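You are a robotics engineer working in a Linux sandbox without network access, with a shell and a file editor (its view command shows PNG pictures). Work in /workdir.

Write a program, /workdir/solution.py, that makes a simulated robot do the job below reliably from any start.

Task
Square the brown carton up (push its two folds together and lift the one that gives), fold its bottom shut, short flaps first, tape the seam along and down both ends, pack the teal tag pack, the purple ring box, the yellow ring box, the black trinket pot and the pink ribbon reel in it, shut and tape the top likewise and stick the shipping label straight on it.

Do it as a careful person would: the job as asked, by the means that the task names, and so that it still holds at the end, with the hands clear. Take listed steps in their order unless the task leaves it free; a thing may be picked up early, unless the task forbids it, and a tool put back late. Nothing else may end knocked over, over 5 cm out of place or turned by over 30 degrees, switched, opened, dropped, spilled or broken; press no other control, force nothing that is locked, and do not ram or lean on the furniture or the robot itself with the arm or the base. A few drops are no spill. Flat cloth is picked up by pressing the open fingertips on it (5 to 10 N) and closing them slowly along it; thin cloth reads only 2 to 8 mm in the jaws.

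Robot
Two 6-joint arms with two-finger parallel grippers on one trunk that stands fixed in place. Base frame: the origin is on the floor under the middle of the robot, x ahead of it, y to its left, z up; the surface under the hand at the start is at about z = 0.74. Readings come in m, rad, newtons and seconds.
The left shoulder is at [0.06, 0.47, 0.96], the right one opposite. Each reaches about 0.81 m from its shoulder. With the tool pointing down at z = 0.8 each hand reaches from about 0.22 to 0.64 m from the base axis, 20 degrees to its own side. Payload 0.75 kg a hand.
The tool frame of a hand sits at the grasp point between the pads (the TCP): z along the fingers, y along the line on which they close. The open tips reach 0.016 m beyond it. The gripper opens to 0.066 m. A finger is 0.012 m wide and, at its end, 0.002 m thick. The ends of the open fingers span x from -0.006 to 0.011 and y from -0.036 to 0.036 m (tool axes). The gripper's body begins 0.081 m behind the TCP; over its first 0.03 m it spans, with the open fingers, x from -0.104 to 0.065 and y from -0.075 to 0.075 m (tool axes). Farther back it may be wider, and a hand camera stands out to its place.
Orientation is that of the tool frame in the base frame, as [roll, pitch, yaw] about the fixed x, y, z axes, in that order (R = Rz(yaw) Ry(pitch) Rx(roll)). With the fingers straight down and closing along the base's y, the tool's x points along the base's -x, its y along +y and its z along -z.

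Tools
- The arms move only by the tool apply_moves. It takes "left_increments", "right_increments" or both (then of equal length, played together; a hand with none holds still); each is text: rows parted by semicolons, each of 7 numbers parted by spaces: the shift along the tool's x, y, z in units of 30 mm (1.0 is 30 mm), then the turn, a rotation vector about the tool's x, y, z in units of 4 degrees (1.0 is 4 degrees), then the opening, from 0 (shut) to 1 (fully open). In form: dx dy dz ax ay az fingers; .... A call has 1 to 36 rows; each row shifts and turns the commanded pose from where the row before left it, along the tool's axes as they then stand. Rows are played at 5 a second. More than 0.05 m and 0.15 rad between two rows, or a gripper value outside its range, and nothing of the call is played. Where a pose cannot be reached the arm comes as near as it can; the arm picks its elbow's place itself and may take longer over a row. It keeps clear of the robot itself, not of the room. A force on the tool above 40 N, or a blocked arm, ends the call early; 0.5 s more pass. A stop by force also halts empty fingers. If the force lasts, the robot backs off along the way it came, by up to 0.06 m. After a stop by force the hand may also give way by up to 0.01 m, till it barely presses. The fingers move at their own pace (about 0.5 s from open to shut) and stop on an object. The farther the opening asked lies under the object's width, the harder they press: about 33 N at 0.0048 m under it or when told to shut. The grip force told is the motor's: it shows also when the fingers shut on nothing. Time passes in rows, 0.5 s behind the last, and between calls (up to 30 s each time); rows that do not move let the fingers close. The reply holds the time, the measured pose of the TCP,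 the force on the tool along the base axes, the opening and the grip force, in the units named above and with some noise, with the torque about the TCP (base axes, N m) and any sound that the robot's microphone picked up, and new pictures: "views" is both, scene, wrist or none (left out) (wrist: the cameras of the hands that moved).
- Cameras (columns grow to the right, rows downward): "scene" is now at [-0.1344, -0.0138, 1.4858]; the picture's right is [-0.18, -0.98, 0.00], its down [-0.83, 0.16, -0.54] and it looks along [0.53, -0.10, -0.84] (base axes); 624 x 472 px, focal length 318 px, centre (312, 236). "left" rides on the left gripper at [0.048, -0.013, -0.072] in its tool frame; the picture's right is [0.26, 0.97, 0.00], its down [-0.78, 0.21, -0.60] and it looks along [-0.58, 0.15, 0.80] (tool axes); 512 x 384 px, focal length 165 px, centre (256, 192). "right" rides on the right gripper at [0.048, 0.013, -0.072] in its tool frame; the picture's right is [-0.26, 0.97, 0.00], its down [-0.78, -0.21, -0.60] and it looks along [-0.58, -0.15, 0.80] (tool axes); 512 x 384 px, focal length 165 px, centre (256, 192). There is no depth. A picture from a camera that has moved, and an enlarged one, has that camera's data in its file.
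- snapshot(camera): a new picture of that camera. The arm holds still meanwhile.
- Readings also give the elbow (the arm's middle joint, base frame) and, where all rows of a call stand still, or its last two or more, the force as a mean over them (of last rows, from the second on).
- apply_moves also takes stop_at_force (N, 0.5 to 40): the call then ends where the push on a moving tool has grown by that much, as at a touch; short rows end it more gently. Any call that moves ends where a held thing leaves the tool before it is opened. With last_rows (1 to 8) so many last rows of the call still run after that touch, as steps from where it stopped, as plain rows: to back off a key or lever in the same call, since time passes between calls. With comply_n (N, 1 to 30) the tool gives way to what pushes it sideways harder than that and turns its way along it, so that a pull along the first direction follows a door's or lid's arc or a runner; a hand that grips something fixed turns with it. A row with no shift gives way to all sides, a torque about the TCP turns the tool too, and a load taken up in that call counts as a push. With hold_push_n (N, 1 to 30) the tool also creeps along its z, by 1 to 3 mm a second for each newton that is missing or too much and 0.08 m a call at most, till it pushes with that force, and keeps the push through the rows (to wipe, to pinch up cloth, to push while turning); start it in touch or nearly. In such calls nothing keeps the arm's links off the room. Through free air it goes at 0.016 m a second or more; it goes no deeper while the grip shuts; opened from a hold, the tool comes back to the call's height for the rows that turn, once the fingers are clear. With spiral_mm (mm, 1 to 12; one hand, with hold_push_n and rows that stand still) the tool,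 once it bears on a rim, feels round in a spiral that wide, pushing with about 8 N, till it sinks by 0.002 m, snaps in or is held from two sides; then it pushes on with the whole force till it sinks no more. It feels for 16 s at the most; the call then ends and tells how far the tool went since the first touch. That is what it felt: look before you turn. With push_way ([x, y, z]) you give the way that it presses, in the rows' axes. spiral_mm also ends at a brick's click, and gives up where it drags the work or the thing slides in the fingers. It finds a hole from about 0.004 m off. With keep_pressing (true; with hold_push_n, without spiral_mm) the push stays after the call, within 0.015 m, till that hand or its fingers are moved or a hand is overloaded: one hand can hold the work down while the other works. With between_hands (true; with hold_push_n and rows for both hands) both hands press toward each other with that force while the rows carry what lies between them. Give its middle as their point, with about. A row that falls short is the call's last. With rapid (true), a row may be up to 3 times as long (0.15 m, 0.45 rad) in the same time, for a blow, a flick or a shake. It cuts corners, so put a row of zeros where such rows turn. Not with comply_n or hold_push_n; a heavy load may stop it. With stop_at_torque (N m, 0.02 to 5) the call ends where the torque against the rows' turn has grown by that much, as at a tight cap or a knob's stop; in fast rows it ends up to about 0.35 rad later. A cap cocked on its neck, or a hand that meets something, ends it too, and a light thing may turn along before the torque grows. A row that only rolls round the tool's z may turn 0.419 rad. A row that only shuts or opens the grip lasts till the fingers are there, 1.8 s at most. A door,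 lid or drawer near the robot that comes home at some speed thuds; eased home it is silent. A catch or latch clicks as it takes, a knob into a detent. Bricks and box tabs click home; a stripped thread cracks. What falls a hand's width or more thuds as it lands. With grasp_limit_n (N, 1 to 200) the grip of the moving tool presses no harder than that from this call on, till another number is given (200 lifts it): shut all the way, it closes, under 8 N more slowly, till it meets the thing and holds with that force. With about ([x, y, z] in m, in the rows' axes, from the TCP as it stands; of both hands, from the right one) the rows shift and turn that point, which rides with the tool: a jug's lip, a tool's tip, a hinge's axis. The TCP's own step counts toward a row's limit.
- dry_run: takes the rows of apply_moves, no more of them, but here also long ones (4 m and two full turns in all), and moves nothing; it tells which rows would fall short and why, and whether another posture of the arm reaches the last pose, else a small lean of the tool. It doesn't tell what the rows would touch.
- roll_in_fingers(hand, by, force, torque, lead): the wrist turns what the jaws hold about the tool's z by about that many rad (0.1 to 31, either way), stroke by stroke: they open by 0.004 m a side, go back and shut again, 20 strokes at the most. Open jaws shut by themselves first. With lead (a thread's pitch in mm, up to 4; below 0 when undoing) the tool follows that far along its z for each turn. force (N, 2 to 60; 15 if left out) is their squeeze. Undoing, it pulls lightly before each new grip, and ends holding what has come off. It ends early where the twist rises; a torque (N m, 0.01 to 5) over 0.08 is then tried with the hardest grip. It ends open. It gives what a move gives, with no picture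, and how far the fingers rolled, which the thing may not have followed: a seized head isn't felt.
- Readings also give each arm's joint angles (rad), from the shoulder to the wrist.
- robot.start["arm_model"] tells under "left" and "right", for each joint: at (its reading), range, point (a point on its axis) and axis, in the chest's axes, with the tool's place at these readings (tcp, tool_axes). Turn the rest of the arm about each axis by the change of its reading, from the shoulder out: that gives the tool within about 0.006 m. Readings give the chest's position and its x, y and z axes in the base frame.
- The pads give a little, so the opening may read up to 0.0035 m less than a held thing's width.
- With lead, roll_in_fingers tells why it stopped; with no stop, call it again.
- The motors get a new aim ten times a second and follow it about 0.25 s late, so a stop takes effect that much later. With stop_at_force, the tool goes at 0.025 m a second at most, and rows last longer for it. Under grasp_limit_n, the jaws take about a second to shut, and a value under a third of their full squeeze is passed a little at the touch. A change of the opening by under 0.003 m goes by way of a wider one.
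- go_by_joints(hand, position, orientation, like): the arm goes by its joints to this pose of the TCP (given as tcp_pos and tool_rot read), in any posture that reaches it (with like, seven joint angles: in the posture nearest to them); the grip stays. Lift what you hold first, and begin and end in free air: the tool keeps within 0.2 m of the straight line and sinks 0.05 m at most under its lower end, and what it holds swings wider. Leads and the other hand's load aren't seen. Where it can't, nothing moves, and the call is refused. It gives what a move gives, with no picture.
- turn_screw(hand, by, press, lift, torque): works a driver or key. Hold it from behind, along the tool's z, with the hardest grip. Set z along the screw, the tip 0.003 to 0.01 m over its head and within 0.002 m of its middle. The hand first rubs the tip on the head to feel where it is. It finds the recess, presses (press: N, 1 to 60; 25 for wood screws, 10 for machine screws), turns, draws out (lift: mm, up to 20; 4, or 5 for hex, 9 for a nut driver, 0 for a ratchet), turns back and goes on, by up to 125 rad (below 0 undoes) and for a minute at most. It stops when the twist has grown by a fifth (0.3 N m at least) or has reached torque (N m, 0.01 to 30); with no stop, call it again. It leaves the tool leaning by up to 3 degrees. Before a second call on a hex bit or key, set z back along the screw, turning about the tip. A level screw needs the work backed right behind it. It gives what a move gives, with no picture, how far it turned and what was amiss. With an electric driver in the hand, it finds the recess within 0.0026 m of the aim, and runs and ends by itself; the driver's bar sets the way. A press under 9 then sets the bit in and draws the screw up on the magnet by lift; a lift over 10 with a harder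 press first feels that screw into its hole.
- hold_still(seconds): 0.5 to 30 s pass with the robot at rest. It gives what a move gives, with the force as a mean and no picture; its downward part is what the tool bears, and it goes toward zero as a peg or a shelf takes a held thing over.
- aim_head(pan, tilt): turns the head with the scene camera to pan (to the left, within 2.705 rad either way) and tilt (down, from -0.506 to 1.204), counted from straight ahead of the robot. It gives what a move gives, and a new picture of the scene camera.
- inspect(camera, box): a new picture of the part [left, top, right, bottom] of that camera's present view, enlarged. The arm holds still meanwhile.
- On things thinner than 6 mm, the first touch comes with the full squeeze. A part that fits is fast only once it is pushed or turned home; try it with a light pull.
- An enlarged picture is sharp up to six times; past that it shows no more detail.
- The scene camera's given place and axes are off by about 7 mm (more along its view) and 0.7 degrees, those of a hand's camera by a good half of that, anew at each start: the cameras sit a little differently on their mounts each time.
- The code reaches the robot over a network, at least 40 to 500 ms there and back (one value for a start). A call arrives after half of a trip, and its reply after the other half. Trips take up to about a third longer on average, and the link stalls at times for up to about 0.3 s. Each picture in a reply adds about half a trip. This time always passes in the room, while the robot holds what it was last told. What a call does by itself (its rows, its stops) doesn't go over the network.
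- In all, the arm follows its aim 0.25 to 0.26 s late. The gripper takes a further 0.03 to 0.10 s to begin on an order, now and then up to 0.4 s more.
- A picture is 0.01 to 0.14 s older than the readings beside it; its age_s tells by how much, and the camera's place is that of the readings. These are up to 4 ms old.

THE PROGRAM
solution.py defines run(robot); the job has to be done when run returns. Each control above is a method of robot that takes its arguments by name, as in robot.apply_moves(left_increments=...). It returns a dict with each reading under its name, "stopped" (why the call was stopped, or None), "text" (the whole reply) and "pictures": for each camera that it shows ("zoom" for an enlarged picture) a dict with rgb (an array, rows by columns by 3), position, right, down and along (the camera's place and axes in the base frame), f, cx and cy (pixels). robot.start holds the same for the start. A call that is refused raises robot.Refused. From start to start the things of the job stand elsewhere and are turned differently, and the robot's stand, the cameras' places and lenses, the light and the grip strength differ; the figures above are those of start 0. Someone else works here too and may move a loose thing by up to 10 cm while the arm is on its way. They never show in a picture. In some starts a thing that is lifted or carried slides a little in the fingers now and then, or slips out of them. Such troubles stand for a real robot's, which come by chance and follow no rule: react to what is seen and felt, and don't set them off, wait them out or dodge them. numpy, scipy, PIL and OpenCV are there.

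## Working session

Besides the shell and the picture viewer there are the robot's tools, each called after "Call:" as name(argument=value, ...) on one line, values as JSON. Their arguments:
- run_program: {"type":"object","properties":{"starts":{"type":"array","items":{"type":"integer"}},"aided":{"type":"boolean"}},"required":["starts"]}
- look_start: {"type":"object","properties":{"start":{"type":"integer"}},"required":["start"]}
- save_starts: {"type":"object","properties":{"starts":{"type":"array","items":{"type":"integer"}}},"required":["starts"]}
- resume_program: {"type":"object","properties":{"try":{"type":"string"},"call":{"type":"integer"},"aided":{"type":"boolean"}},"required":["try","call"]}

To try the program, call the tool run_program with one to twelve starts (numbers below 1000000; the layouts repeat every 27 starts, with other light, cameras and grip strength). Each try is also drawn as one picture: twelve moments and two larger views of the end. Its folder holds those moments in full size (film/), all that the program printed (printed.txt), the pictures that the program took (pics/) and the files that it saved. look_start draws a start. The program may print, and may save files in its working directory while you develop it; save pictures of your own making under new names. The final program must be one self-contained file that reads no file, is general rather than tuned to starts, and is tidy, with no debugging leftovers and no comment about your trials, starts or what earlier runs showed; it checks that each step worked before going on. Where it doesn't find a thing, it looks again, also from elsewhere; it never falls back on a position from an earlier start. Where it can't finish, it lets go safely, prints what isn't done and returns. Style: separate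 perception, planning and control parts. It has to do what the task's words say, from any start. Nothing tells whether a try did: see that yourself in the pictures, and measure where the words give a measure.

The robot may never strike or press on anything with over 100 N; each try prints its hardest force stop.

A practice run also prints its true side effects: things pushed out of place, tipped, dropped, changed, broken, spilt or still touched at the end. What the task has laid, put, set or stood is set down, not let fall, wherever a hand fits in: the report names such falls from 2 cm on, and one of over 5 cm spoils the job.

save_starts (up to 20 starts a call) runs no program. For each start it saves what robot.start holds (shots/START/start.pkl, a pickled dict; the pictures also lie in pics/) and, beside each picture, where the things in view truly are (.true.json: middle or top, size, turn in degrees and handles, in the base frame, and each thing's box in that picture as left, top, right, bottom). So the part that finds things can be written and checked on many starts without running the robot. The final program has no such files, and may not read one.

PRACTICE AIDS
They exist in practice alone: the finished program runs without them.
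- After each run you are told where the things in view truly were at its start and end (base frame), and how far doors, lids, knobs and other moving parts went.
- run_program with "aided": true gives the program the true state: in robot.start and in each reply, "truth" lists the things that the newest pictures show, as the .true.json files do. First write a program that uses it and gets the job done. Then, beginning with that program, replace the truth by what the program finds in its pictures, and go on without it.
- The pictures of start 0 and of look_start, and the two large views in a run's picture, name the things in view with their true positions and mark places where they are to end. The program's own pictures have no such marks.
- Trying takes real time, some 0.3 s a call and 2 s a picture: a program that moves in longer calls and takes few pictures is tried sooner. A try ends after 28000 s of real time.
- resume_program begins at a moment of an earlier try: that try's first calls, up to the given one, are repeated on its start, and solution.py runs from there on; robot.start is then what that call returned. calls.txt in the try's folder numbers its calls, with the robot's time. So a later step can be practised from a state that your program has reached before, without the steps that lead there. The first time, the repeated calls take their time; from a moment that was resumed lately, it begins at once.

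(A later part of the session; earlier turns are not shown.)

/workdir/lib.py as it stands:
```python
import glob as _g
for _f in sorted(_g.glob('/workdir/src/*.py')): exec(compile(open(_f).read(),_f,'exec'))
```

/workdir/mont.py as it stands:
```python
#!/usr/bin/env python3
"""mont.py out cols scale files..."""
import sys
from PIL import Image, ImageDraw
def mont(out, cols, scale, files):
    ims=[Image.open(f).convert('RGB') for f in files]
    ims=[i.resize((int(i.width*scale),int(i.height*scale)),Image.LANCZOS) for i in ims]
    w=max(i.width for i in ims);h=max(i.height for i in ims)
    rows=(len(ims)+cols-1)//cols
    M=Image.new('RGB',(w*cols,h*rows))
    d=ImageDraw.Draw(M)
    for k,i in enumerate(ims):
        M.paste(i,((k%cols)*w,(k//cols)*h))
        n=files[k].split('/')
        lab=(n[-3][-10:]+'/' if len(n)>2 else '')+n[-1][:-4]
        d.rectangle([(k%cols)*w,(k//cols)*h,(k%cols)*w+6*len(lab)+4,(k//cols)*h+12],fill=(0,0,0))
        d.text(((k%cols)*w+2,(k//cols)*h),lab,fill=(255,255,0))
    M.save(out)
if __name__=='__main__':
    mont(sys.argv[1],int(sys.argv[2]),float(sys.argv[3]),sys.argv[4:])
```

```bash
cd /workdir && cat src/z_dev.py; cat lg; cat build.py; ls exp | tr '\n' ' '; cat exp/to3.py; sed -n 1,110p src/c_cameras.py
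```

```text
# ---- development helpers (not part of the final program) ----
import pickle, base64, time
np.set_printoptions(precision=4, suppress=True, linewidth=200)
TRUTH = {}; LAST = {}; DEV = dict(n=0, step=0, k=0, pics=True)
def T(name): return TRUTH.get(name)
def angs():
    return ' '.join('%s=%d' % (''.join(w[0] for w in t['name'].split()[2:]), round(t['now'])) for t in TRUTH.values() if 'now' in t and (abs(t['now']) >= 2 or 'wall' in t['name']))
class Counting:
    def __init__(self, robot):
        self._r = robot; self.start = robot.start; self.Refused = robot.Refused
        self.note(robot.start)
    def note(self, r):
        if r.get('truth') is not None:
            TRUTH.clear(); TRUTH.update({t['name']: t for t in r['truth']}); LAST.update(TRUTH)
    def __getattr__(self, name):
        f = getattr(self._r, name)
        def g(**k):
            DEV['n'] += 1
            r = f(**k); self.note(r)
            for l in r.get('text', '').split('\n'):
                if l.startswith('heard') and l.replace('rip', '').strip('heard:, '): print('  #%d %s' % (DEV['n'], l))
            return r
        return g
def plain(x):
    if isinstance(x, Picture): return ('OBJ', 'Picture', plain({**vars(x), 'rgb': np.zeros(x.rgb.shape[:2] + (0,))}))
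    if isinstance(x, (Pose, Carton, Places, Calibration)): return ('OBJ', type(x).__name__, plain(vars(x)))
    if isinstance(x, dict): return {k: plain(v) for k, v in x.items()}
    if isinstance(x, (list, tuple)): return type(x)(plain(v) for v in x)
    return x
def unplain(x):
    if isinstance(x, tuple) and len(x) == 3 and isinstance(x[0], str) and x[0] == 'OBJ':
        o = object.__new__(globals()[x[1]]); vars(o).update(unplain(x[2])); return o
    if isinstance(x, tuple) and len(x) == 3 and isinstance(x[0], str) and x[0] == 'Pose': return Pose(x[1], x[2])
    if isinstance(x, dict): return {k: unplain(v) for k, v in x.items()}
    if isinstance(x, (list, tuple)): return type(x)(unplain(v) for v in x)
    return x
def part(o, *skip): return {k: v for k, v in vars(o).items() if k not in skip}
class Halt(Exception): pass
LIMIT = dict(troubles=99, seen=0)
def mark(self, tag=''):
    d = self.driver
    if not tag and LIMIT['seen'] >= LIMIT['troubles']: raise Halt()
    st = dict(dev=DEV, job=part(self, 'driver', 'eyes'), eyes=part(self.eyes, 'driver'), arms={h: part(a, 'model') for h, a in d.arms.items()},
              reading={k: v for k, v in d.reading.items() if k != 'pictures'})
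    pickle.dump(plain(st), open('ck_%04d%s.pkl' % (DEV['n'], tag), 'wb'))
    print('== step %d call %d t %.0f %s' % (DEV['step'], DEV['n'], d.reading['time'], tag))
def restore(job, st):
    st = unplain(st); DEV.update(st['dev'])
    for k, v in st['job'].items(): setattr(job, k, v)
    vars(job.eyes).update(st['eyes']); job.driver.reading = st['reading']
    for h, a in st['arms'].items(): vars(job.driver.arms[h]).update(a)
    return st
def begin(robot):
    c = Counting(robot)
    if RESUME is None: return Job(c)
    st = pickle.loads(base64.b64decode(RESUME)); c.start = st['reading']; c.note(st['reading'])
    job = Job(c); restore(job, st); return job
def carry_on(job, last=99, troubles=2):
    LIMIT['troubles'] = troubles if not os.path.exists('/workdir/lib.py') or os.getcwd() != '/workdir' else 99
    try: carry_on_(job, last)
    except Halt: print('NOT DONE: halted in step', DEV['step']); job.mark('end')
def carry_on_(job, last):
    steps = job.steps()
    while DEV['step'] < min(last + 1, len(steps)):
        name, step, rounds = steps[DEV['step']]
        if not job.persist(step, rounds): print('NOT DONE', name); break
        DEV['step'] += 1
    else: print('ALL DONE')
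    job.mark('end')
    if DEV['step'] == len(steps): job.withdraw()
def show(self, tag, hands=HANDS):
    d = self.driver
    print('  [%s]' % tag, ' | '.join('%s e%s F%s w%.1f' % (h[0], ((d.arms[h].pose.p - d.arms[h].aim.p) * 1000).round(0), d.arms[h].force.round(0), d.arms[h].width * 1000) for h in hands), angs())
def told(self, c, q):
    err = ''
    for n, k in (('brown carton', 0), ('brown carton back wall', 1)):
        if T(n):
            s = 1 - 2 * k; p = c.walls.at(s * HALF_WIDTH * heading(rad(c.shear)) + s * CARD / 2 * Y)
            err = 'err %s' % ((p - T(n)['centre']) * 1000).round(0); break
    print('  SEE %s %.3f %.3f %.0f sh%.0f fl %s q%.2f |' % (c.stance, c.x, c.y, deg(c.yaw), c.shear, np.round(c.values[4:]).astype(int), q), err, angs())
def told_gun(self, hold, q):
    P = self.driver.right.pose; g = truegun(P @ hold)
    print('  hold q%.2f moved %s' % (q, (self.hold.local(hold.p) * 1000).round(0)), g and 'true-fit %s' % ((P @ hold).local(g.p) * 1000).round(0)); self.hold, old = hold, self.hold; self.mark('gun'); self.hold = old
def told_roll(self, x, z, lean, press):
    d, M = self.driver, self.carton.mouth; G = d.right.pose @ self.hold; g = truegun(G)
    print('   roll %4d %3d %2d %s e%s' % (x * 1000, z * 1000, lean, np.round(press, 1).tolist(), ((M.local(G.p) - (x, 0, z)) * 1000).round().astype(int)), g and ((M.local(g.p) - (x, 0, z)) * 1000).round().astype(int), round(d.right.width * 1000, 1), d.heard[7:])
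Job.mark, Job.show, Job.told, Job.told_gun, Job.told_roll = mark, show, told, told_gun, told_roll
def note(m, text='', quiet=False):
    if DEV['pics']:
        DEV['k'] += 1; cv2.imwrite('v%04d_%d.jpg' % (DEV['n'], DEV['k']), overlay(m, text=text)[..., ::-1])
        if not quiet: keep(m.picture, 'p%04d' % DEV['n'])
def note_thing(t, F, q, s):
    o = T(t.name) or T('red ' + t.name); c = F.at(GUN_LYING.at(-0.142, 0.051, 0)) if t is GUN else F.p
    print('  %s %s %.0f q%.2f c%.2f' % (t.name.split()[0], F.p.round(3), deg(F.yaw), q, s), 'err %s' % ((c - o['centre'])[:2] * 1000).round() if o else '')
def keep(pic, name):
    pickle.dump((cv2.imencode('.png', pic.rgb)[1], pic.pose.p, pic.pose.R, pic.f, pic.centre, pic.gains), open('%s.pic' % name, 'wb')); return pic
def loadpic(path):
    rgb, p, R, *rest = pickle.load(open(path, 'rb')); return Picture(rgb if rgb.ndim == 3 else cv2.imdecode(rgb, 1), Pose(p, R), *rest)
def truegun(guess):
    """true gun frame (origin roller centre) from truth"""
    t = T('red tape gun')
    if t is None: return None
    c = np.array(t['centre']); h = np.array(t['handles'][0])
    def res(w):
        R = Rotation.from_rotvec(w).as_matrix() @ guess.R
        return [*((R @ vec(-0.093, -0.018, 0) - (h - c)) / 0.0005), (deg(math.acos(np.clip(R[2, 2], -1, 1))) - t['tilt']) / 0.3,
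                deg(wrap(bearing(R[:, 0]) - rad(t['yaw']))) * math.hypot(R[0, 0], R[1, 0]) / 0.3, *(w * 2)]
    s = optimize.least_squares(res, np.zeros(3) + 1e-3)
    R = Rotation.from_rotvec(s.x).as_matrix() @ guess.R
    return Pose(c - R @ vec(-0.142, 0.051, 0), R)
def chk(hand, poses, q=None):
    A = ARMS[hand]; out = []
    for P in poses:
        q = A.solve(P, q)
        out.append(None if q is None else (np.degrees(q).round(0), round(A.margin(q), 2)))
    return out
def overlay(m, name=None, text=''):
    im = m.picture.rgb.copy()
    un = ~m.edges.known[0]; im[un] = im[un] * vec(.7, .7, 1)
    pts, tg, w = m.view(m.values); px = m.picture.pixels(pts)
    for p, k in zip(px, w):
        if k > 0 and abs(p).max() < 5000: cv2.circle(im, (int(p[0]), int(p[1])), 1, (0, 255, 0), -1)
    cv2.putText(im, '%.2f %.0f %s' % (m.quality, m.score, text), (5, im.shape[0] - 8), 0, 0.7, (255, 255, 255), 2)
    if name: cv2.imwrite(name, im[..., ::-1])
    return im
import builtins, os
def print(*a, **k):
    text = ' '.join(map(str, a)).replace('np.float64', '')
    if text.startswith(('Trying again', 'The tape has gaps')): LIMIT['seen'] += 1
    if os.path.exists('/workdir/lib.py') and os.getcwd() == '/workdir': return builtins.print(text)
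    with open('log.txt', 'a') as f: f.write(text + '\n')
    if text.startswith(('NOT DONE', 'ALL DONE', 'Not done')): builtins.print(text)

def trace(*names, rows=4):
    """log the truth every few rows of the contact moves in these Job methods"""
    def wrap_method(name):
        f = getattr(Job, name)
        def g(self, *a, **k):
            d = self.driver; play, call = d.play, d.call
            def play2(paths, free=(), **o):
                if free: return play(paths, free, **o)
                def call2(n, **kk):
                    r = call(n, **kk); c = T('brown carton') or T('brown carton back wall') or {}
                    self.show('%s #%d' % (name[:6], DEV['n']), list(paths)); print('       ', c.get('centre'), c.get('yaw'), c.get('tilt')); return r
                d.MAX_ROWS, d.call = rows, call2
                try: return play(paths, free, **o)
                finally: del d.MAX_ROWS, d.call
            d.play = play2
            try: return f(self, *a, **k)
            finally: del d.play
        setattr(Job, name, g)
    for name in names: wrap_method(name)
#!/bin/bash
# lg RUN START [from-pattern] : compact log
f=runs/$(printf %03d $((10#$1)))_start$2/log.txt
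sed -n "/${3:-== step}/,\$p" $f | grep -v -E '^\s+\[[a-z_]+ #|^\s{6,}(\[|None)|short \[|^calibration|^  touch' | cut -c1-${W:-170}
#!/usr/bin/env python3
"""build.py exp/x.py [runs/NNN/ck_tag.pkl]  -> solution.py (dev build)"""
import sys,glob,base64
src=''.join(open(f).read() for f in sorted(glob.glob('/workdir/src/*.py')))
res=None
if len(sys.argv)>2:
    res=base64.b64encode(open(glob.glob(sys.argv[2])[0],'rb').read()).decode()
src+='\nRESUME = %r\n'%res+open(sys.argv[1]).read()
open('/workdir/solution.py','w').write(src)
compile(src,'solution.py','exec')
common.py e1.py e10.py e11.py e12.py e13.py e14.py e15.py e16.py e17.py e18.py e19.py e2.py e20.py e21.py e22.py e23.py e24.py e25.py e26.py e27.py e28.py e29.py e3.py e30.py e31.py e32.py e33.py e34.py e35.py e36.py e37.py e38.py e39.py e4.py e40.py e41.py e42.py e43.py e44.py e45.py e46.py e47.py e5.py e6.py e7.py e8.py e9.py to1.py to10.py to11.py to12.py to2.py to3.py to4.py to5.py to6.py to7.py to8.py to9.py x.py def run(robot):
    carry_on(begin(robot), 3)
# ======================================================================================
# Perception: pictures, and the calibration of cameras and joints against one another
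# ======================================================================================

class Picture:
    """An image with the pose (x right, y down, z along) and lens of the camera that took it."""

    def __init__(self, rgb, pose, f, centre, gains=None):
        self.rgb, self.pose, self.f, self.centre, self.gains = rgb, pose, f, np.array(centre, float), gains

    @classmethod
    def given(cls, data):
        axes = Rotation.from_matrix(np.column_stack([data['right'], data['down'], data['along']]))
        return cls(np.asarray(data['rgb']), Pose(data['position'], axes.as_matrix()), data['f'],
                   (data['cx'], data['cy']))

    def pixels(self, points):
        """Where the points show; far outside the image for those behind the camera."""
        local = self.pose.local(points)
        return self.centre + self.f * local[..., :2] / np.maximum(local[..., 2:], 1e-3)

    def shows(self, points, border=2):
        pixels = self.pixels(points)
        return np.all((pixels > border) & (pixels < np.array(self.rgb.shape[1::-1]) - border), -1)

    def sample(self, points):
        """Colours at an image-shaped array of points."""
        pixels = np.clip(self.pixels(points) - 0.5, -10, 5000).astype(np.float32)
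        return cv2.remap(self.rgb, pixels[..., 0], pixels[..., 1], cv2.INTER_LINEAR, borderMode=cv2.BORDER_REPLICATE)


def grid(frame, xs, ys, step):
    """Points on a frame's x-y plane: x along the columns, y down the rows."""
    x, y = np.meshgrid(np.arange(*xs, step), np.arange(*ys, step))
    return frame.at(np.stack([x, y, np.zeros_like(x)], -1))


class Features:
    """SIFT features of a picture, taken after warping it onto a plane so that all views look alike."""

    STEP = 0.0012

    def __init__(self, picture, points):
        grey = cv2.cvtColor(picture.sample(points), cv2.COLOR_RGB2GRAY)
        keys, codes = cv2.SIFT_create(600, contrastThreshold=0.02).detectAndCompute(
            grey, picture.shows(points, 4).astype(np.uint8))
        small = [i for i, key in enumerate(keys) if key.size < 14]
        self.spots = np.array([keys[i].pt for i in small], np.float32).reshape(-1, 2)
        self.angles = np.array([keys[i].angle for i in small])
        self.sizes = np.array([keys[i].size for i in small])
        if small:
            self.codes = np.sqrt(codes[small] / codes[small].sum(1, keepdims=True))
            places = points[0, 0] + self.spots @ np.array([points[0, 1] - points[0, 0], points[1, 0] - points[0, 0]])
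            self.flat = (picture.pixels(places) - picture.centre) / picture.f

    def matches(self, other, slack):
        """Index pairs of features that look alike and agree with one plane to within `slack`."""
        if min(len(self.spots), len(other.spots)) < 8:
            return []
        unlike = 2 - 2 * self.codes @ other.codes.T
        i, j = np.nonzero(unlike < 0.32)
        fits = ((np.linalg.norm(self.spots[i] - other.spots[j], axis=1) < 0.09 / self.STEP)
                & (np.abs(wrap(self.angles[i] - other.angles[j], 360)) < 25)
                & (np.abs(np.log(self.sizes[i] / other.sizes[j])) < 0.4))
        table = np.full(unlike.shape, 4, np.float32)
        table[i[fits], j[fits]] = unlike[i[fits], j[fits]]
        i, j = np.arange(len(table)), table.argmin(1)
        best, second = np.partition(table, 1, axis=1)[:, :2].T
        clear = (table.argmin(0)[j] == i) & (best < 0.16) & (best < 0.5 * second)
        i, j = i[clear], j[clear]
        if len(i) < 8:
            return []
        agree = cv2.findHomography(self.spots[i], other.spots[j], cv2.RANSAC, slack / self.STEP)[1]
        return list(zip(i[agree[:, 0] > 0], j[agree[:, 0] > 0])) if agree is not None and agree.sum() >= 7 else []


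def feature_tracks(pictures):
    """Sightings of points common to several pictures: (picture index, track index, ray slopes)."""
    upright = Pose((0.63, 0, TABLE), tool_axes(vec(0.87, 0, -0.5), vec(-0.5, 0, -0.87)))
    level = Pose((0, 0, TABLE + 0.015), tool_axes(-Z, -X))
    planes = [(grid(upright, (-0.25, 0.5), (-0.42, 0.06), Features.STEP), 0.003),
              (grid(level, (-0.38, 0.6), (-0.72, -0.2), Features.STEP), 0.01)]
    sightings, links = {}, []
    for plane, (points, slack) in enumerate(planes):
        found = [Features(picture, points) for picture in pictures]
        for a, b in zip(*np.triu_indices(len(found), 1)):
            for pair in found[a].matches(found[b], slack):
                keys = [(view, plane, *found[view].flat[k].round(5)) for view, k in zip((a, b), pair)]
                links.append([sightings.setdefault(key, len(sightings)) for key in keys])
    if not links:
        raise Trouble('the cameras see nothing in common')
    graph = sparse.coo_matrix((np.ones(len(links)), np.transpose(links)), shape=(len(sightings),) * 2)
    track = sparse.csgraph.connected_components(graph, directed=False)[1]
    table = np.array(list(sightings))
    view = table[:, 0].astype(int)
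    length = np.bincount(track)
    distinct = np.bincount(np.unique(np.c_[track, view], axis=0)[:, 0])
    keep = ((length >= 3) & (length == distinct))[track]
    return view[keep], np.unique(track[keep], return_inverse=True)[1], table[keep, 2:]


class Calibration:
    """Joint offsets and camera mounts, found by making the rays of all cameras meet."""

    SPREAD = np.r_[np.tile([0.03] * 6 + [0.004] * 3 + [0.008] * 3, 2), [0.007] * 3, [0.012] * 3]

    def __init__(self):
        self.values = np.zeros(len(self.SPREAD))
        self.views = []  # (camera, its pose as given, joint readings)
        self.tracks = None
```

```bash
cd /workdir && ./lg 72 4 "step 3" | head -90; ls runs/072_start4/ | grep ck_; ls runs/072_start2/ | grep ck_
```

```text
== step 3 call 111 t 206 
  SEE upended 0.366 -0.093 -1 sh87 fl [-37   2 -67 -17] q0.67 | err [ 1.  3. -0.] bbf=-54 fbf=-35 bw=92 rw=88 lbf=-11
== step 3 call 127 t 240 
  SEE upended 0.367 -0.097 -2 sh81 fl [-37  47 -68  39] q0.66 | err [-1.  4. -0.] bbf=-54 bw=99 rbf=43
== step 3 call 143 t 274 
  SEE upended 0.368 -0.099 0 sh87 fl [-37  50 -67  35] q0.66 | err [-0.  2. -0.] bbf=-54 bw=93 rbf=48 rw=87
== step 3 call 159 t 307 
  SEE upended 0.369 -0.098 0 sh87 fl [-37  69 -67  70] q0.67 | err [-0.  3. -0.] bbf=-54 bw=93 rbf=70
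  [wedged] r e[-2. -2. -8.] F[ 0. -1.  4.] w45.8 bw=93 fbf=-35 bbf=-54 rbf=94 lbf=102 lw=87 rw=87
  [closed] l e[ 1. -2.  3.] F[-2.  3. 16.] w66.0 fbf=91 bw=93 bbf=-54 rbf=94 lbf=103 btf=3 lw=87 rw=87
  [closed] r e[ 3. -1.  3.] F[-0. -2. 15.] w65.9 bbf=90 fbf=90 bw=93 rbf=90 lbf=90 rw=87 lw=87 btf=-3
  [straddled] l e[-0. -0. -2.] F[-1.  0. 24.] w66.0 rbf=90 rw=87 bbf=90 fbf=90 bw=93 lbf=90
  SEE upended 0.371 -0.097 -1 sh89 fl [90 95 90 95] q0.00 | err [-3.  4. -0.] rbf=90 rw=87 bbf=90 fbf=90 bw=93 lbf=90
  tape [ 0.525 -0.426  0.74 ] 0 q0.58 c0.37 
  tape [ 0.526 -0.425  0.74 ] 1 q0.48 c0.12 err [6. 7.]
  hold q0.53 moved [-1. -1. -1.] true-fit [ 3. -2.  4.]
== step 3 call 191 t 386 gun
   roll  124 -50  0 [0, 0] e[ 1 -1 -3] [ 2 -6 -7] 21.5 
   roll  124 -50  0 [-6.5, 0.0] e[-5  1 -2] [ 0 -3 -7] 22.0 
   roll  124 -30  0 [-6.5, 0.0] e[-9  1 -2] [-1 -5 -7] 22.1 rip
   roll  124  -4  0 [-6.5, 0.0] e[-9  2 -3] [ 1 -7 -9] 22.1 rip
   roll  127   0  0 [0, 0] e[ 0 -1  1] [ 4 -4 -4] 21.9 
   roll  125  25  2 [0, 0] e[-1  0 -2] [ 2 -3 -7] 21.9 
   roll   95  25  2 [0, 0] e[ 1  0 -2] [ 5 -3 -7] 21.9 
   roll   95  15  2 [0, -8] e[1 0 5] [ 4 -3  0] 21.8 rip
   roll  112  15  2 [0, -8] e[-5  2  3] [-8 -3 -1] 21.8 
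  turning 0.015000000000000097
   roll   85  15  7 [-2, -8] e[-4  1  3] [-8 -5  0] 21.8 rip
   roll   58  15 12 [-2, -8] e[-5  0  3] [-9 -7  0] 21.8 rip, rip
   roll   30  15 17 [-2, -8] e[-5  0  2] [-6 -7 -1] 21.8 rip
   roll   15  15 20 [-2, -8] e[-5  1  4] [-7 -5 -1] 21.8 rip
   roll   15  15 55 [0, -7] e[-1 -5 -1] [  3 -11  -3] 21.8 rip, rip
   roll  -20  15 49 [-2, -8] e[-5  1  0] [ 0 -5 -3] 21.9 rip
   roll  -45  15 45 [-2, -8] e[-5 -1 -1] [ 2 -6 -2] 21.9 rip
   roll  -70  15 45 [-2, -8] e[-4  0 -2] [  0 -20  -1] 21.9 rip
   roll  -98  15 45 [-2, -8] e[-5 -1 -2] [  0 -23  -1] 21.9 
   roll  -70  15 45 [-2.5, -10.0] e[-10   3  -5] [ -3 -27  -1] 22.1 
   roll  -98  15 45 [-2.5, -10.0] e[-7 -2 -4] [ -2 -33   0] 22.1 
   roll  -70  15 45 [-3.0, -12.0] e[-13   2 -11] [ -5 -46   2] 22.4 
   roll  -98  15 45 [-3.0, -12.0] e[-12  -3 -12] [ -6 -52   1] 22.4 
Trying again, as the tape does not stick.
  #221 heard: snap
Withdrawing again, as a move was stopped: stopped in row 13 (right hand): the arm was blocked (upper arm on something outside); the commanded pose is now the measured one
Withdrawing again, as a move was stopped: stopped in row 5 (right hand): the arm was blocked (upper arm on something outside); the commanded pose is now the measured one.
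Withdrawing again, as a move was stopped: stopped in row 4 (right hand): the arm was blocked (upper arm on something outside); the commanded pose is now the measured one.
== step 3 call 225 t 463 
  SEE upended 0.371 -0.101 -1 sh87 fl [40 93 89 44] q0.52 | err [-1.  5. -0.] rbf=90 rw=87 bbf=90 bw=93 fbf=90 lbf=90
  [closed] l e[ 0. -2.  2.] F[-1.  1. 17.] w66.1 fbf=90 bbf=90 lbf=90 rbf=90 bw=93 lw=87 rw=87
  #231 heard: thud, thud
  [closed] r e[3. 3. 3.] F[-1. -1. 20.] w66.0 fbf=90 bbf=90 lbf=90 rbf=90 bw=93 lw=87 rw=87 ftf=2
  [straddled] l e[ 1.  1. -1.] F[ 0. -0. 23.] w66.0 rbf=90 rw=87 bbf=90 fbf=90 bw=93 lbf=90 ftf=2
  SEE upended 0.370 -0.101 -1 sh88 fl [90 95 90 95] q0.00 | err [-3.  4. -0.] rbf=90 rw=87 bbf=90 fbf=90 bw=93 lbf=90 ftf=2
Trying again, as the tape gun is not to be seen.
NOT DONE: halted in step 3
== step 3 call 255 t 550 end
ck_0000.pkl
ck_0029.pkl
ck_0037.pkl
ck_0050.pkl
ck_0063.pkl
ck_0076.pkl
ck_0085.pkl
ck_0110.pkl
ck_0111.pkl
ck_0127.pkl
ck_0143.pkl
ck_0159.pkl
ck_0191gun.pkl
ck_0225.pkl
ck_0255end.pkl
ck_0000.pkl
ck_0029.pkl
ck_0037.pkl
ck_0050.pkl
ck_0061.pkl
ck_0075.pkl
ck_0089.pkl
ck_0098.pkl
ck_0123.pkl
ck_0124.pkl
ck_0140.pkl
ck_0156.pkl
ck_0172.pkl
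ck_0188.pkl
ck_0220gun.pkl
ck_0237.pkl
ck_0261gun.pkl
ck_0278end.pkl
```

```bash
cd /workdir && ./lg 72 2 "step 3" | head -60; cat geo.py | head -80; cat py
```

```text
== step 3 call 124 t 238 
  SEE upended 0.361 -0.088 1 sh89 fl [-38   2 -54 -22] q0.68 | err [ 0. -4. -0.] fbf=-37 bbf=-52 bw=91 rw=89 lbf=-17
== step 3 call 140 t 272 
  SEE upended 0.359 -0.093 -1 sh83 fl [-38  47 -57  40] q0.71 | err [-0. -3. -0.] bbf=-52 bw=97 rbf=43
== step 3 call 156 t 305 
  SEE upended 0.366 -0.093 0 sh88 fl [-39  74 -54  14] q0.67 | err [ 0. -3. -0.] bbf=-52 bw=93 rbf=73
== step 3 call 172 t 338 
  SEE upended 0.366 -0.093 1 sh88 fl [-39  74 -54  14] q0.68 | err [ 0. -4. -0.] bbf=-52 bw=93 rbf=73
== step 3 call 188 t 371 
  SEE upended 0.366 -0.092 0 sh88 fl [-38  74 -55  74] q0.68 | err [-0. -3. -0.] bbf=-52 bw=93 rbf=73
  [wedged] r e[ -0.  -7. -12.] F[1. 0. 2.] w47.1 bw=92 fbf=-37 bbf=-52 lbf=107 rbf=94 lw=87 rw=87
  [closed] l e[ 3. -3.  2.] F[-0.  1. 16.] w66.1 fbf=90 bw=92 bbf=-52 lbf=108 rbf=90 btf=3 lw=88 rw=88
  [closed] r e[2. 1. 2.] F[-2. -1. 15.] w65.9 bbf=90 fbf=90 lbf=90 bw=92 rbf=90 lw=88 rw=88
  [straddled] l e[-0. -0. -3.] F[ 0.  0. 23.] w65.8 rbf=90 rw=88 bbf=90 fbf=90 bw=92 lbf=90
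  SEE upended 0.365 -0.091 -0 sh88 fl [90 95 90 95] q0.00 | err [-2. -3. -0.] rbf=90 rw=88 bbf=90 fbf=90 bw=92 lbf=90
  tape [ 0.517 -0.505  0.74 ] -6 q0.56 c0.40 
  tape [ 0.516 -0.505  0.74 ] -6 q0.50 c0.17 err [-4. -1.]
  hold q0.53 moved [-0.  2. -4.] true-fit [ 0.  0. -2.]
== step 3 call 220 t 452 gun
   roll  124 -50  0 [0, 0] e[ 3 -1 -1] [ 3  3 -3] 21.9 
   roll  124 -50  0 [-6.5, 0.0] e[-7  2 -1] [ 1  4 -5] 22.6 
   roll  124 -30  0 [-6.5, 0.0] e[-13   3  -2] [ 1  5 -7] 23.2 
   roll  124 -50  0 [-8.1, 0.0] e[-19   7  -2] [ 1  8 -8] 23.5 
   roll  124 -30  0 [-8.1, 0.0] e[-21   8  -1] [ 2 10 -7] 23.6 
   roll  124 -50  0 [-9.8, 0.0] e[-27  10  -2] [ 2  7 -9] 24.2 
   roll  124 -30  0 [-9.8, 0.0] e[-29  10  -1] [ 3  8 -8] 24.3 
Trying again, as the tape does not stick.
  MISS right 0.06 [ 0.4381 -0.523   0.802 ] [ 0.3802 -0.5138  0.79  ]
  MISS right 0.059 [ 0.4381 -0.523   0.763 ] [ 0.3814 -0.5155  0.7792]
== step 3 call 237 t 503 
  SEE upended 0.332 -0.076 1 sh87 fl [ 52  89  50 -14] q0.64 | err [ 1. -3. -0.] bw=92 bbf=51
  [closed] l e[ 3. -3.  2.] F[-0.  1. 18.] w66.0 fbf=90 bbf=51 lbf=90 rbf=90 bw=92 lw=88 rw=88
  [closed] r e[0. 2. 4.] F[-1. -2. 17.] w66.1 fbf=90 bbf=90 lbf=90 rbf=90 bw=92 lw=88 rw=88
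  [straddled] l e[-0. -1. -3.] F[-1.  0. 24.] w66.0 rbf=90 rw=88 bbf=90 fbf=90 bw=92 lbf=90 ftf=3
  SEE upended 0.332 -0.077 2 sh89 fl [90 95 90 95] q0.00 | err [-2. -3. -0.] rbf=90 rw=88 bbf=90 fbf=90 bw=92 lbf=90 ftf=3
  tape [ 0.461 -0.503  0.74 ] -5 q0.56 c0.39 err [-2. -1.]
  tape [ 0.459 -0.503  0.74 ] -5 q0.50 c0.17 err [-4. -0.]
  hold q0.49 moved [1. 0. 1.] true-fit [ 2. -1. -2.]
== step 3 call 261 t 566 gun
   roll  124 -50  0 [0, 0] e[ 1 -3 -1] [ 1  4 -4] 22.1 
   roll  124 -50  0 [-6.5, 0.0] e[-12   4   0] [ 2  3 -5] 22.2 
   roll  124 -30  0 [-6.5, 0.0] e[-18   5  -3] [  2   2 -11] 22.7 
   roll  124 -50  0 [-8.1, 0.0] e[-22   9   4] [ 3  7 -4] 23.1 
   roll  124 -30  0 [-8.1, 0.0] e[-25   7  -4] [  3   2 -12] 23.2 
   roll  124 -50  0 [-9.8, 0.0] e[-27  11   6] [ 3  3 -2] 23.4 
   roll  124 -30  0 [-9.8, 0.0] e[-30  10  -2] [  2   0 -11] 23.3 
Trying again, as the tape does not stick.
  MISS right 0.095 [ 0.3821 -0.5223  0.802 ] [ 0.2896 -0.5038  0.7902]
  MISS right 0.093 [ 0.3821 -0.5223  0.763 ] [ 0.2906 -0.5107  0.7782]
NOT DONE: halted in step 3
== step 3 call 278 t 616 end
"""offline clearance model"""
from lib import *
def boxpts(x,y,z,n=4): return np.array([[a,b,c] for a in np.linspace(*x,n) for b in np.linspace(*y,n) for c in np.linspace(*z,n)])
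def handpts(opening):
    g=opening/2; P=[]; N=[]
    for s in (-1,1):
        for t in np.linspace(0,1,8):
            z=0.016-0.068*t
            for x in (-0.006-0.023*t,0.008+0.021*t):
                for y in (0,0.002+min(0.024,0.026*t)): P.append([x,s*(g+y),z]); N.append('finger')
        for p in boxpts((-0.029,0.029),(s*g,s*(g+0.026)),(-0.075,-0.052),2): P.append(p); N.append('finger')
    for n,b in (('rail',((-.025,.025),(-.076,.076),(-.10,-.075))),('d405',((-.12,-.07),(-.021,.021),(-.135,-.093))),('arm405',((-.07,-.02),(-.012,.012),(-.125,-.10))),('cube',((.04,.062),(-.022,.022),(-.097,-.072))),('motor',((-.04,.025),(-.025,.025),(-.135,-.10))),('wrist',((-.035,.035),(-.035,.035),(-.235,-.135)))):
        for p in boxpts(*b): P.append(p); N.append(n)
    return np.array(P),np.array(N)
def world(hand,pose,opening):
    P,N=handpts(opening); W=pose.at(P); q=ARMS[hand].solve(pose)
    if q is not None:
        el,wr,_=ARMS[hand].links(q); F=np.array([el+(wr-el)*t+o for t in np.linspace(0.3,1,8) for o in np.r_[np.eye(3),-np.eye(3)]*0.03])
        W=np.r_[W,F]; N=np.r_[N,['fore']*len(F)]
    return W,N
def boxdist(W,F,half):
    e=np.abs(F.local(W))-half; return np.linalg.norm(np.maximum(e,0),axis=1)+np.minimum(e.max(1),0)
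PLATE=(Pose([-0.3,0,0.4]),vec(0.478,1,0.433))
def report(hand,pose,opening=0.0,boxes={},tag='',skip=()):
    W,N=world(hand,pose,opening); q=ARMS[hand].solve(pose); out=[]
    for n,(F,h) in dict(plate=PLATE,table=(Pose([0.6,0,0.64]),vec(0.38,1,0.1)),**boxes).items():
        dd=boxdist(W,F,h); m=~np.isin(N,skip) if n!='plate' else np.ones(len(N),bool)
        if n=='table': m=N!='finger'
        k=np.where(m)[0][dd[m].argmin()]
        if dd[k]<0.04: out.append('%s/%s %d'%(n,N[k],dd[k]*1000))
    print(tag,hand[0],None if q is None else (np.degrees(q).round(0).astype(int).tolist(),round(float(ARMS[hand].margin(q)),2)),*out,sep=' | ')
def between(Pl,ol,Pr,orr):
    A,Na=world('left',Pl,ol); B,Nb=world('right',Pr,orr); D=np.linalg.norm(A[:,None]-B[None],axis=2); i,j=np.unravel_index(D.argmin(),D.shape); return round(D.min()*1000),str(Na[i]),str(Nb[j])
def tube(C,th,T=0.0034):
    """panels of the lying carton at wall angle th (deg): name -> (frame, half sizes), walls and flaps together"""
    t=rad(th); e=vec(math.cos(t),0,math.sin(t)); n=vec(-math.sin(t),0,math.cos(t)); A=vec(-.11,0,T); B=vec(.11,0,T); Rw=np.column_stack([e,Y,n])
    return {'left':(C@Pose(A+.075*e+T/2*n,Rw),vec(.075,.12,T/2)),'right':(C@Pose(B+.075*e-T/2*n,Rw),vec(.075,.12,T/2)),'back':(C@Pose(A+.15*e+.11*X+T/2*Z),vec(.11,.12,T/2))}
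def clear(hand,pose,opening,boxes,skip=()):
    W,N=world(hand,pose,opening); m=~np.isin(N,skip); out={}
    for n,(F,h) in boxes.items():
        dd=boxdist(W[m],F,h); out[n]=(round(dd.min()*1000),str(N[m][dd.argmin()]))
    return out
def tube2(C,th,fl=0,T=0.0034):
    """like tube, with the left bottom flap bent outward by fl deg"""
    b=tube(C,th); F,h=b['left']; H=F@Pose([0,-.045,0],turn(X,-rad(fl)))
    b['left']=(F@Pose([0,.0375,0]),vec(.075,.0825,T/2)); b['flap']=(H@Pose([0,-.0375,0]),vec(.075,.0375,T/2)); return b
def score(hand,P,opening,boxes={},need=0.008):
    q=ARMS[hand].solve(P)
    if q is None: return -9,'reach',None
    W,N=world(hand,P,opening); s={'joint':ARMS[hand].margin(q)/0.15*need,'q4':(abs(q[4])-0.2)/0.15*need,'plate':boxdist(W,*PLATE).min(),'table':W[N!='finger',2].min()-0.74}
    for n,(F,h,*x) in boxes.items(): s[n]=boxdist(W,F,h).min()+(x[0] if x else 0)
    k=min(s,key=s.get); return s[k],k,q
def axes(tau,psi,roll,base=X):
    """fingers lean tau toward heading psi; roll 0 = closing in the vertical plane (y forward-up)"""
    w=turn(Z,rad(psi))@base; f=w*math.sin(rad(tau))-Z*math.cos(rad(tau)); return f,turn(f,rad(roll))@(w*math.cos(rad(tau))+Z*math.sin(rad(tau)))
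#!/bin/bash
# py : run stdin as python with the library loaded
cd /workdir; (echo "import sys; sys.path.insert(0,'/workdir'); from lib import *
def ck(p): return unplain(pickle.load(open('/workdir/runs/'+p+'.pkl','rb')))"; cat) > tmp/_py$$.py; python3 tmp/_py$$.py; rm tmp/_py$$.py
```

```bash
cd /workdir && ls runs/072_start2/ | tr '\n' ' ' | cut -c1-900; python3 mont.py tmp/m.png 3 0.8 runs/072_start2/v0157_*.jpg runs/072_start4/v0144_*.jpg runs/072_start4/v0226_*.jpg runs/072_start2/v0238_*.jpg runs/072_start2/v0189_*.jpg runs/072_start2/v0125_*.jpg; sed -n 110,217p src/c_cameras.py
```

```text
calls.txt ck_0000.pkl ck_0029.pkl ck_0037.pkl ck_0050.pkl ck_0061.pkl ck_0075.pkl ck_0089.pkl ck_0098.pkl ck_0123.pkl ck_0124.pkl ck_0140.pkl ck_0156.pkl ck_0172.pkl ck_0188.pkl ck_0220gun.pkl ck_0237.pkl ck_0261gun.pkl ck_0278end.pkl film film.png log.txt p0038.pic p0039.pic p0040.pic p0042.pic p0051.pic p0053.pic p0062.pic p0066.pic p0076.pic p0079.pic p0090.pic p0092.pic p0099.pic p0101.pic p0108.pic p0110.pic p0124.pic p0125.pic p0127.pic p0141.pic p0143.pic p0157.pic p0159.pic p0173.pic p0175.pic p0189.pic p0191.pic p0212.pic p0220.pic p0238.pic p0240.pic p0253.pic p0261.pic pics printed.txt solution.py v0030_1.jpg v0031_2.jpg v0032_3.jpg v0033_4.jpg v0034_5.jpg v0034_6.jpg v0035_7.jpg v0036_10.jpg v0036_8.jpg v0036_9.jpg v0037_11.jpg v0038_12.jpg v0039_13.jpg v0039_14.jpg v0040_15.jpg v0042_16.jpg v0051_17.jpg v0053_18.jpg v0062_19.jpg v0066_20.jpg v0076_21.jpg v0079_22.jpg v0090_2
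        self.tracks = None
        self.touches = {}  # hand: (joint readings, a point of the tool, its true height)

    def offsets(self, hand):
        return self.values[12 * HANDS.index(hand):][:6]

    def true_pose(self, camera, given, read_joints):
        """Where a camera truly stood that was reported at `given`."""
        if camera == 'scene':
            return given @ nudge(self.values[24:])
        model = ARMS[camera]
        mount = model.tool(read_joints).inv() @ given @ nudge(self.values[12 * HANDS.index(camera) + 6:])
        return model.tool(read_joints + self.offsets(camera)) @ mount

    def misses(self, weight):
        """By what angle each ray misses the point where the rays of its track come nearest."""
        view, track, flat = self.tracks
        poses = [self.true_pose(*shot) for shot in self.views]
        origin = np.array([pose.p for pose in poses])[view]
        ray = np.einsum('nij,nj->ni', np.array([pose.R for pose in poses])[view], np.c_[flat, np.ones(len(flat))])
        ray /= np.linalg.norm(ray, axis=1, keepdims=True)
        across = (np.eye(3) - ray[:, :, None] * ray[:, None, :]) * weight[:, None, None]
        gather = sparse.csr_matrix((np.ones(len(track)), (track, np.arange(len(track)))))
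        normal = (gather @ across.reshape(-1, 9)).reshape(-1, 3, 3) + 1e-6 * np.eye(3)
        pull = gather @ np.einsum('nij,nj->ni', across, origin) + 1e-6 * vec(0.6, 0, 0.8)
        seen = np.linalg.solve(normal, pull[..., None])[track, :, 0] - origin
        return np.cross(ray, seen) / np.linalg.norm(seen, axis=1, keepdims=True)

    def fit(self):
        """Fit the values to the tracks and touches. Returns their doubt (m) at the tools."""
        def costs(values):
            self.values = values
            heights = [(ARMS[hand].tool(joints + self.offsets(hand)).at(point)[2] - height) / 0.001
                       for hand, (joints, point, height) in self.touches.items()]
            return np.r_[(self.misses(weight) * np.sqrt(weight)[:, None]).ravel() / 0.004, heights, values / self.SPREAD]

        weight, values = np.ones(len(self.tracks[0])), self.values
        for _ in range(10):
            now = costs(values)
            slopes = np.transpose([(costs(values + step) - now) / 1e-6 for step in 1e-6 * np.eye(len(values))])
            self.values = values = values - np.linalg.lstsq(slopes, now, rcond=None)[0]
            miss = np.linalg.norm(self.misses(weight), axis=1)
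            weight = 1 / (1 + (miss / (2 * np.median(miss))) ** 2)
        spread = np.sqrt(np.diag(np.linalg.inv(slopes.T @ slopes)))
        print('calibration', len(miss), np.bincount(self.tracks[0]), round(np.median(miss), 4), (0.4 * spread[[0, 1, 2, 12, 13, 14]].max() * 1000).round(1))  # DEV
        return 0.4 * spread[[0, 1, 2, 12, 13, 14]].max() + np.median(miss)


class Eyes:
    """Takes pictures whose camera poses are the true ones."""

    TABLE_COLOUR = vec(190, 150, 110)

    def __init__(self, driver):
        self.driver = driver
        self.calibration = Calibration()
        self.gains = {}  # for each camera, what gives the table its usual colour
        self.head = None

    def aim_head(self, pan, tilt):
        self.head = Picture.given(self.driver.call('aim_head', pan=pan, tilt=tilt)['pictures']['scene'])

    def raw(self, camera, box=None):
        """A shot as the robot reports it: (camera, picture, joint readings)."""
        if box is None:
            data = self.driver.call('snapshot', camera=camera)['pictures'][camera]
        else:
            data = self.driver.call('inspect', camera=camera, box=box)['pictures']['zoom']
        joints = self.driver.arms[camera].read_joints if camera in HANDS else None
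        return camera, Picture.given(data), joints

    def corrected(self, shot):
        camera, picture, joints = shot
        return Picture(picture.rgb, self.calibration.true_pose(camera, picture.pose, joints), picture.f,
                       picture.centre, self.gains.get(camera))

    def look(self, camera):
        return self.corrected(self.raw(camera))

    def box_around(self, point, radius):
        """The part of the head camera's view that holds a ball, shaped like the whole view."""
        head = self.corrected(('scene', self.head, None))
        size = np.array(head.rgb.shape[1::-1])
        half = np.minimum(size / size[1] * head.f * radius / head.pose.local(point)[2], size / 2)
        middle = np.clip(head.pixels(point), half, size - half)
        return [int(round(v)) for v in (*(middle - half), *(middle + half))]

    def zoom(self, point, radius):
        """An enlarged picture of the head camera around a point."""
        return self.corrected(self.raw('scene', self.box_around(point, radius)))

    def learn(self, shots):
        """Calibrate by shots of the same things from many places. Returns the doubt (m) that is left."""
        self.calibration.views = [(camera, picture.pose, joints) for camera, picture, joints in shots]
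        self.calibration.tracks = feature_tracks([picture for _, picture, _ in shots])
        table = grid(level(0, 0, 0), (0.3, 0.6), (-0.6, 0), 0.004)
        for name in ('scene', *HANDS):
            colours = [picture.sample(table)[picture.shows(table)] for camera, picture, _ in shots if camera == name]
            self.gains[name] = self.TABLE_COLOUR / np.median(np.concatenate(colours), 0)
        return self.refit()

    def refit(self):
        doubt = self.calibration.fit()
        for hand, arm in self.driver.arms.items():
            arm.set_offsets(self.calibration.offsets(hand))
        return doubt
```

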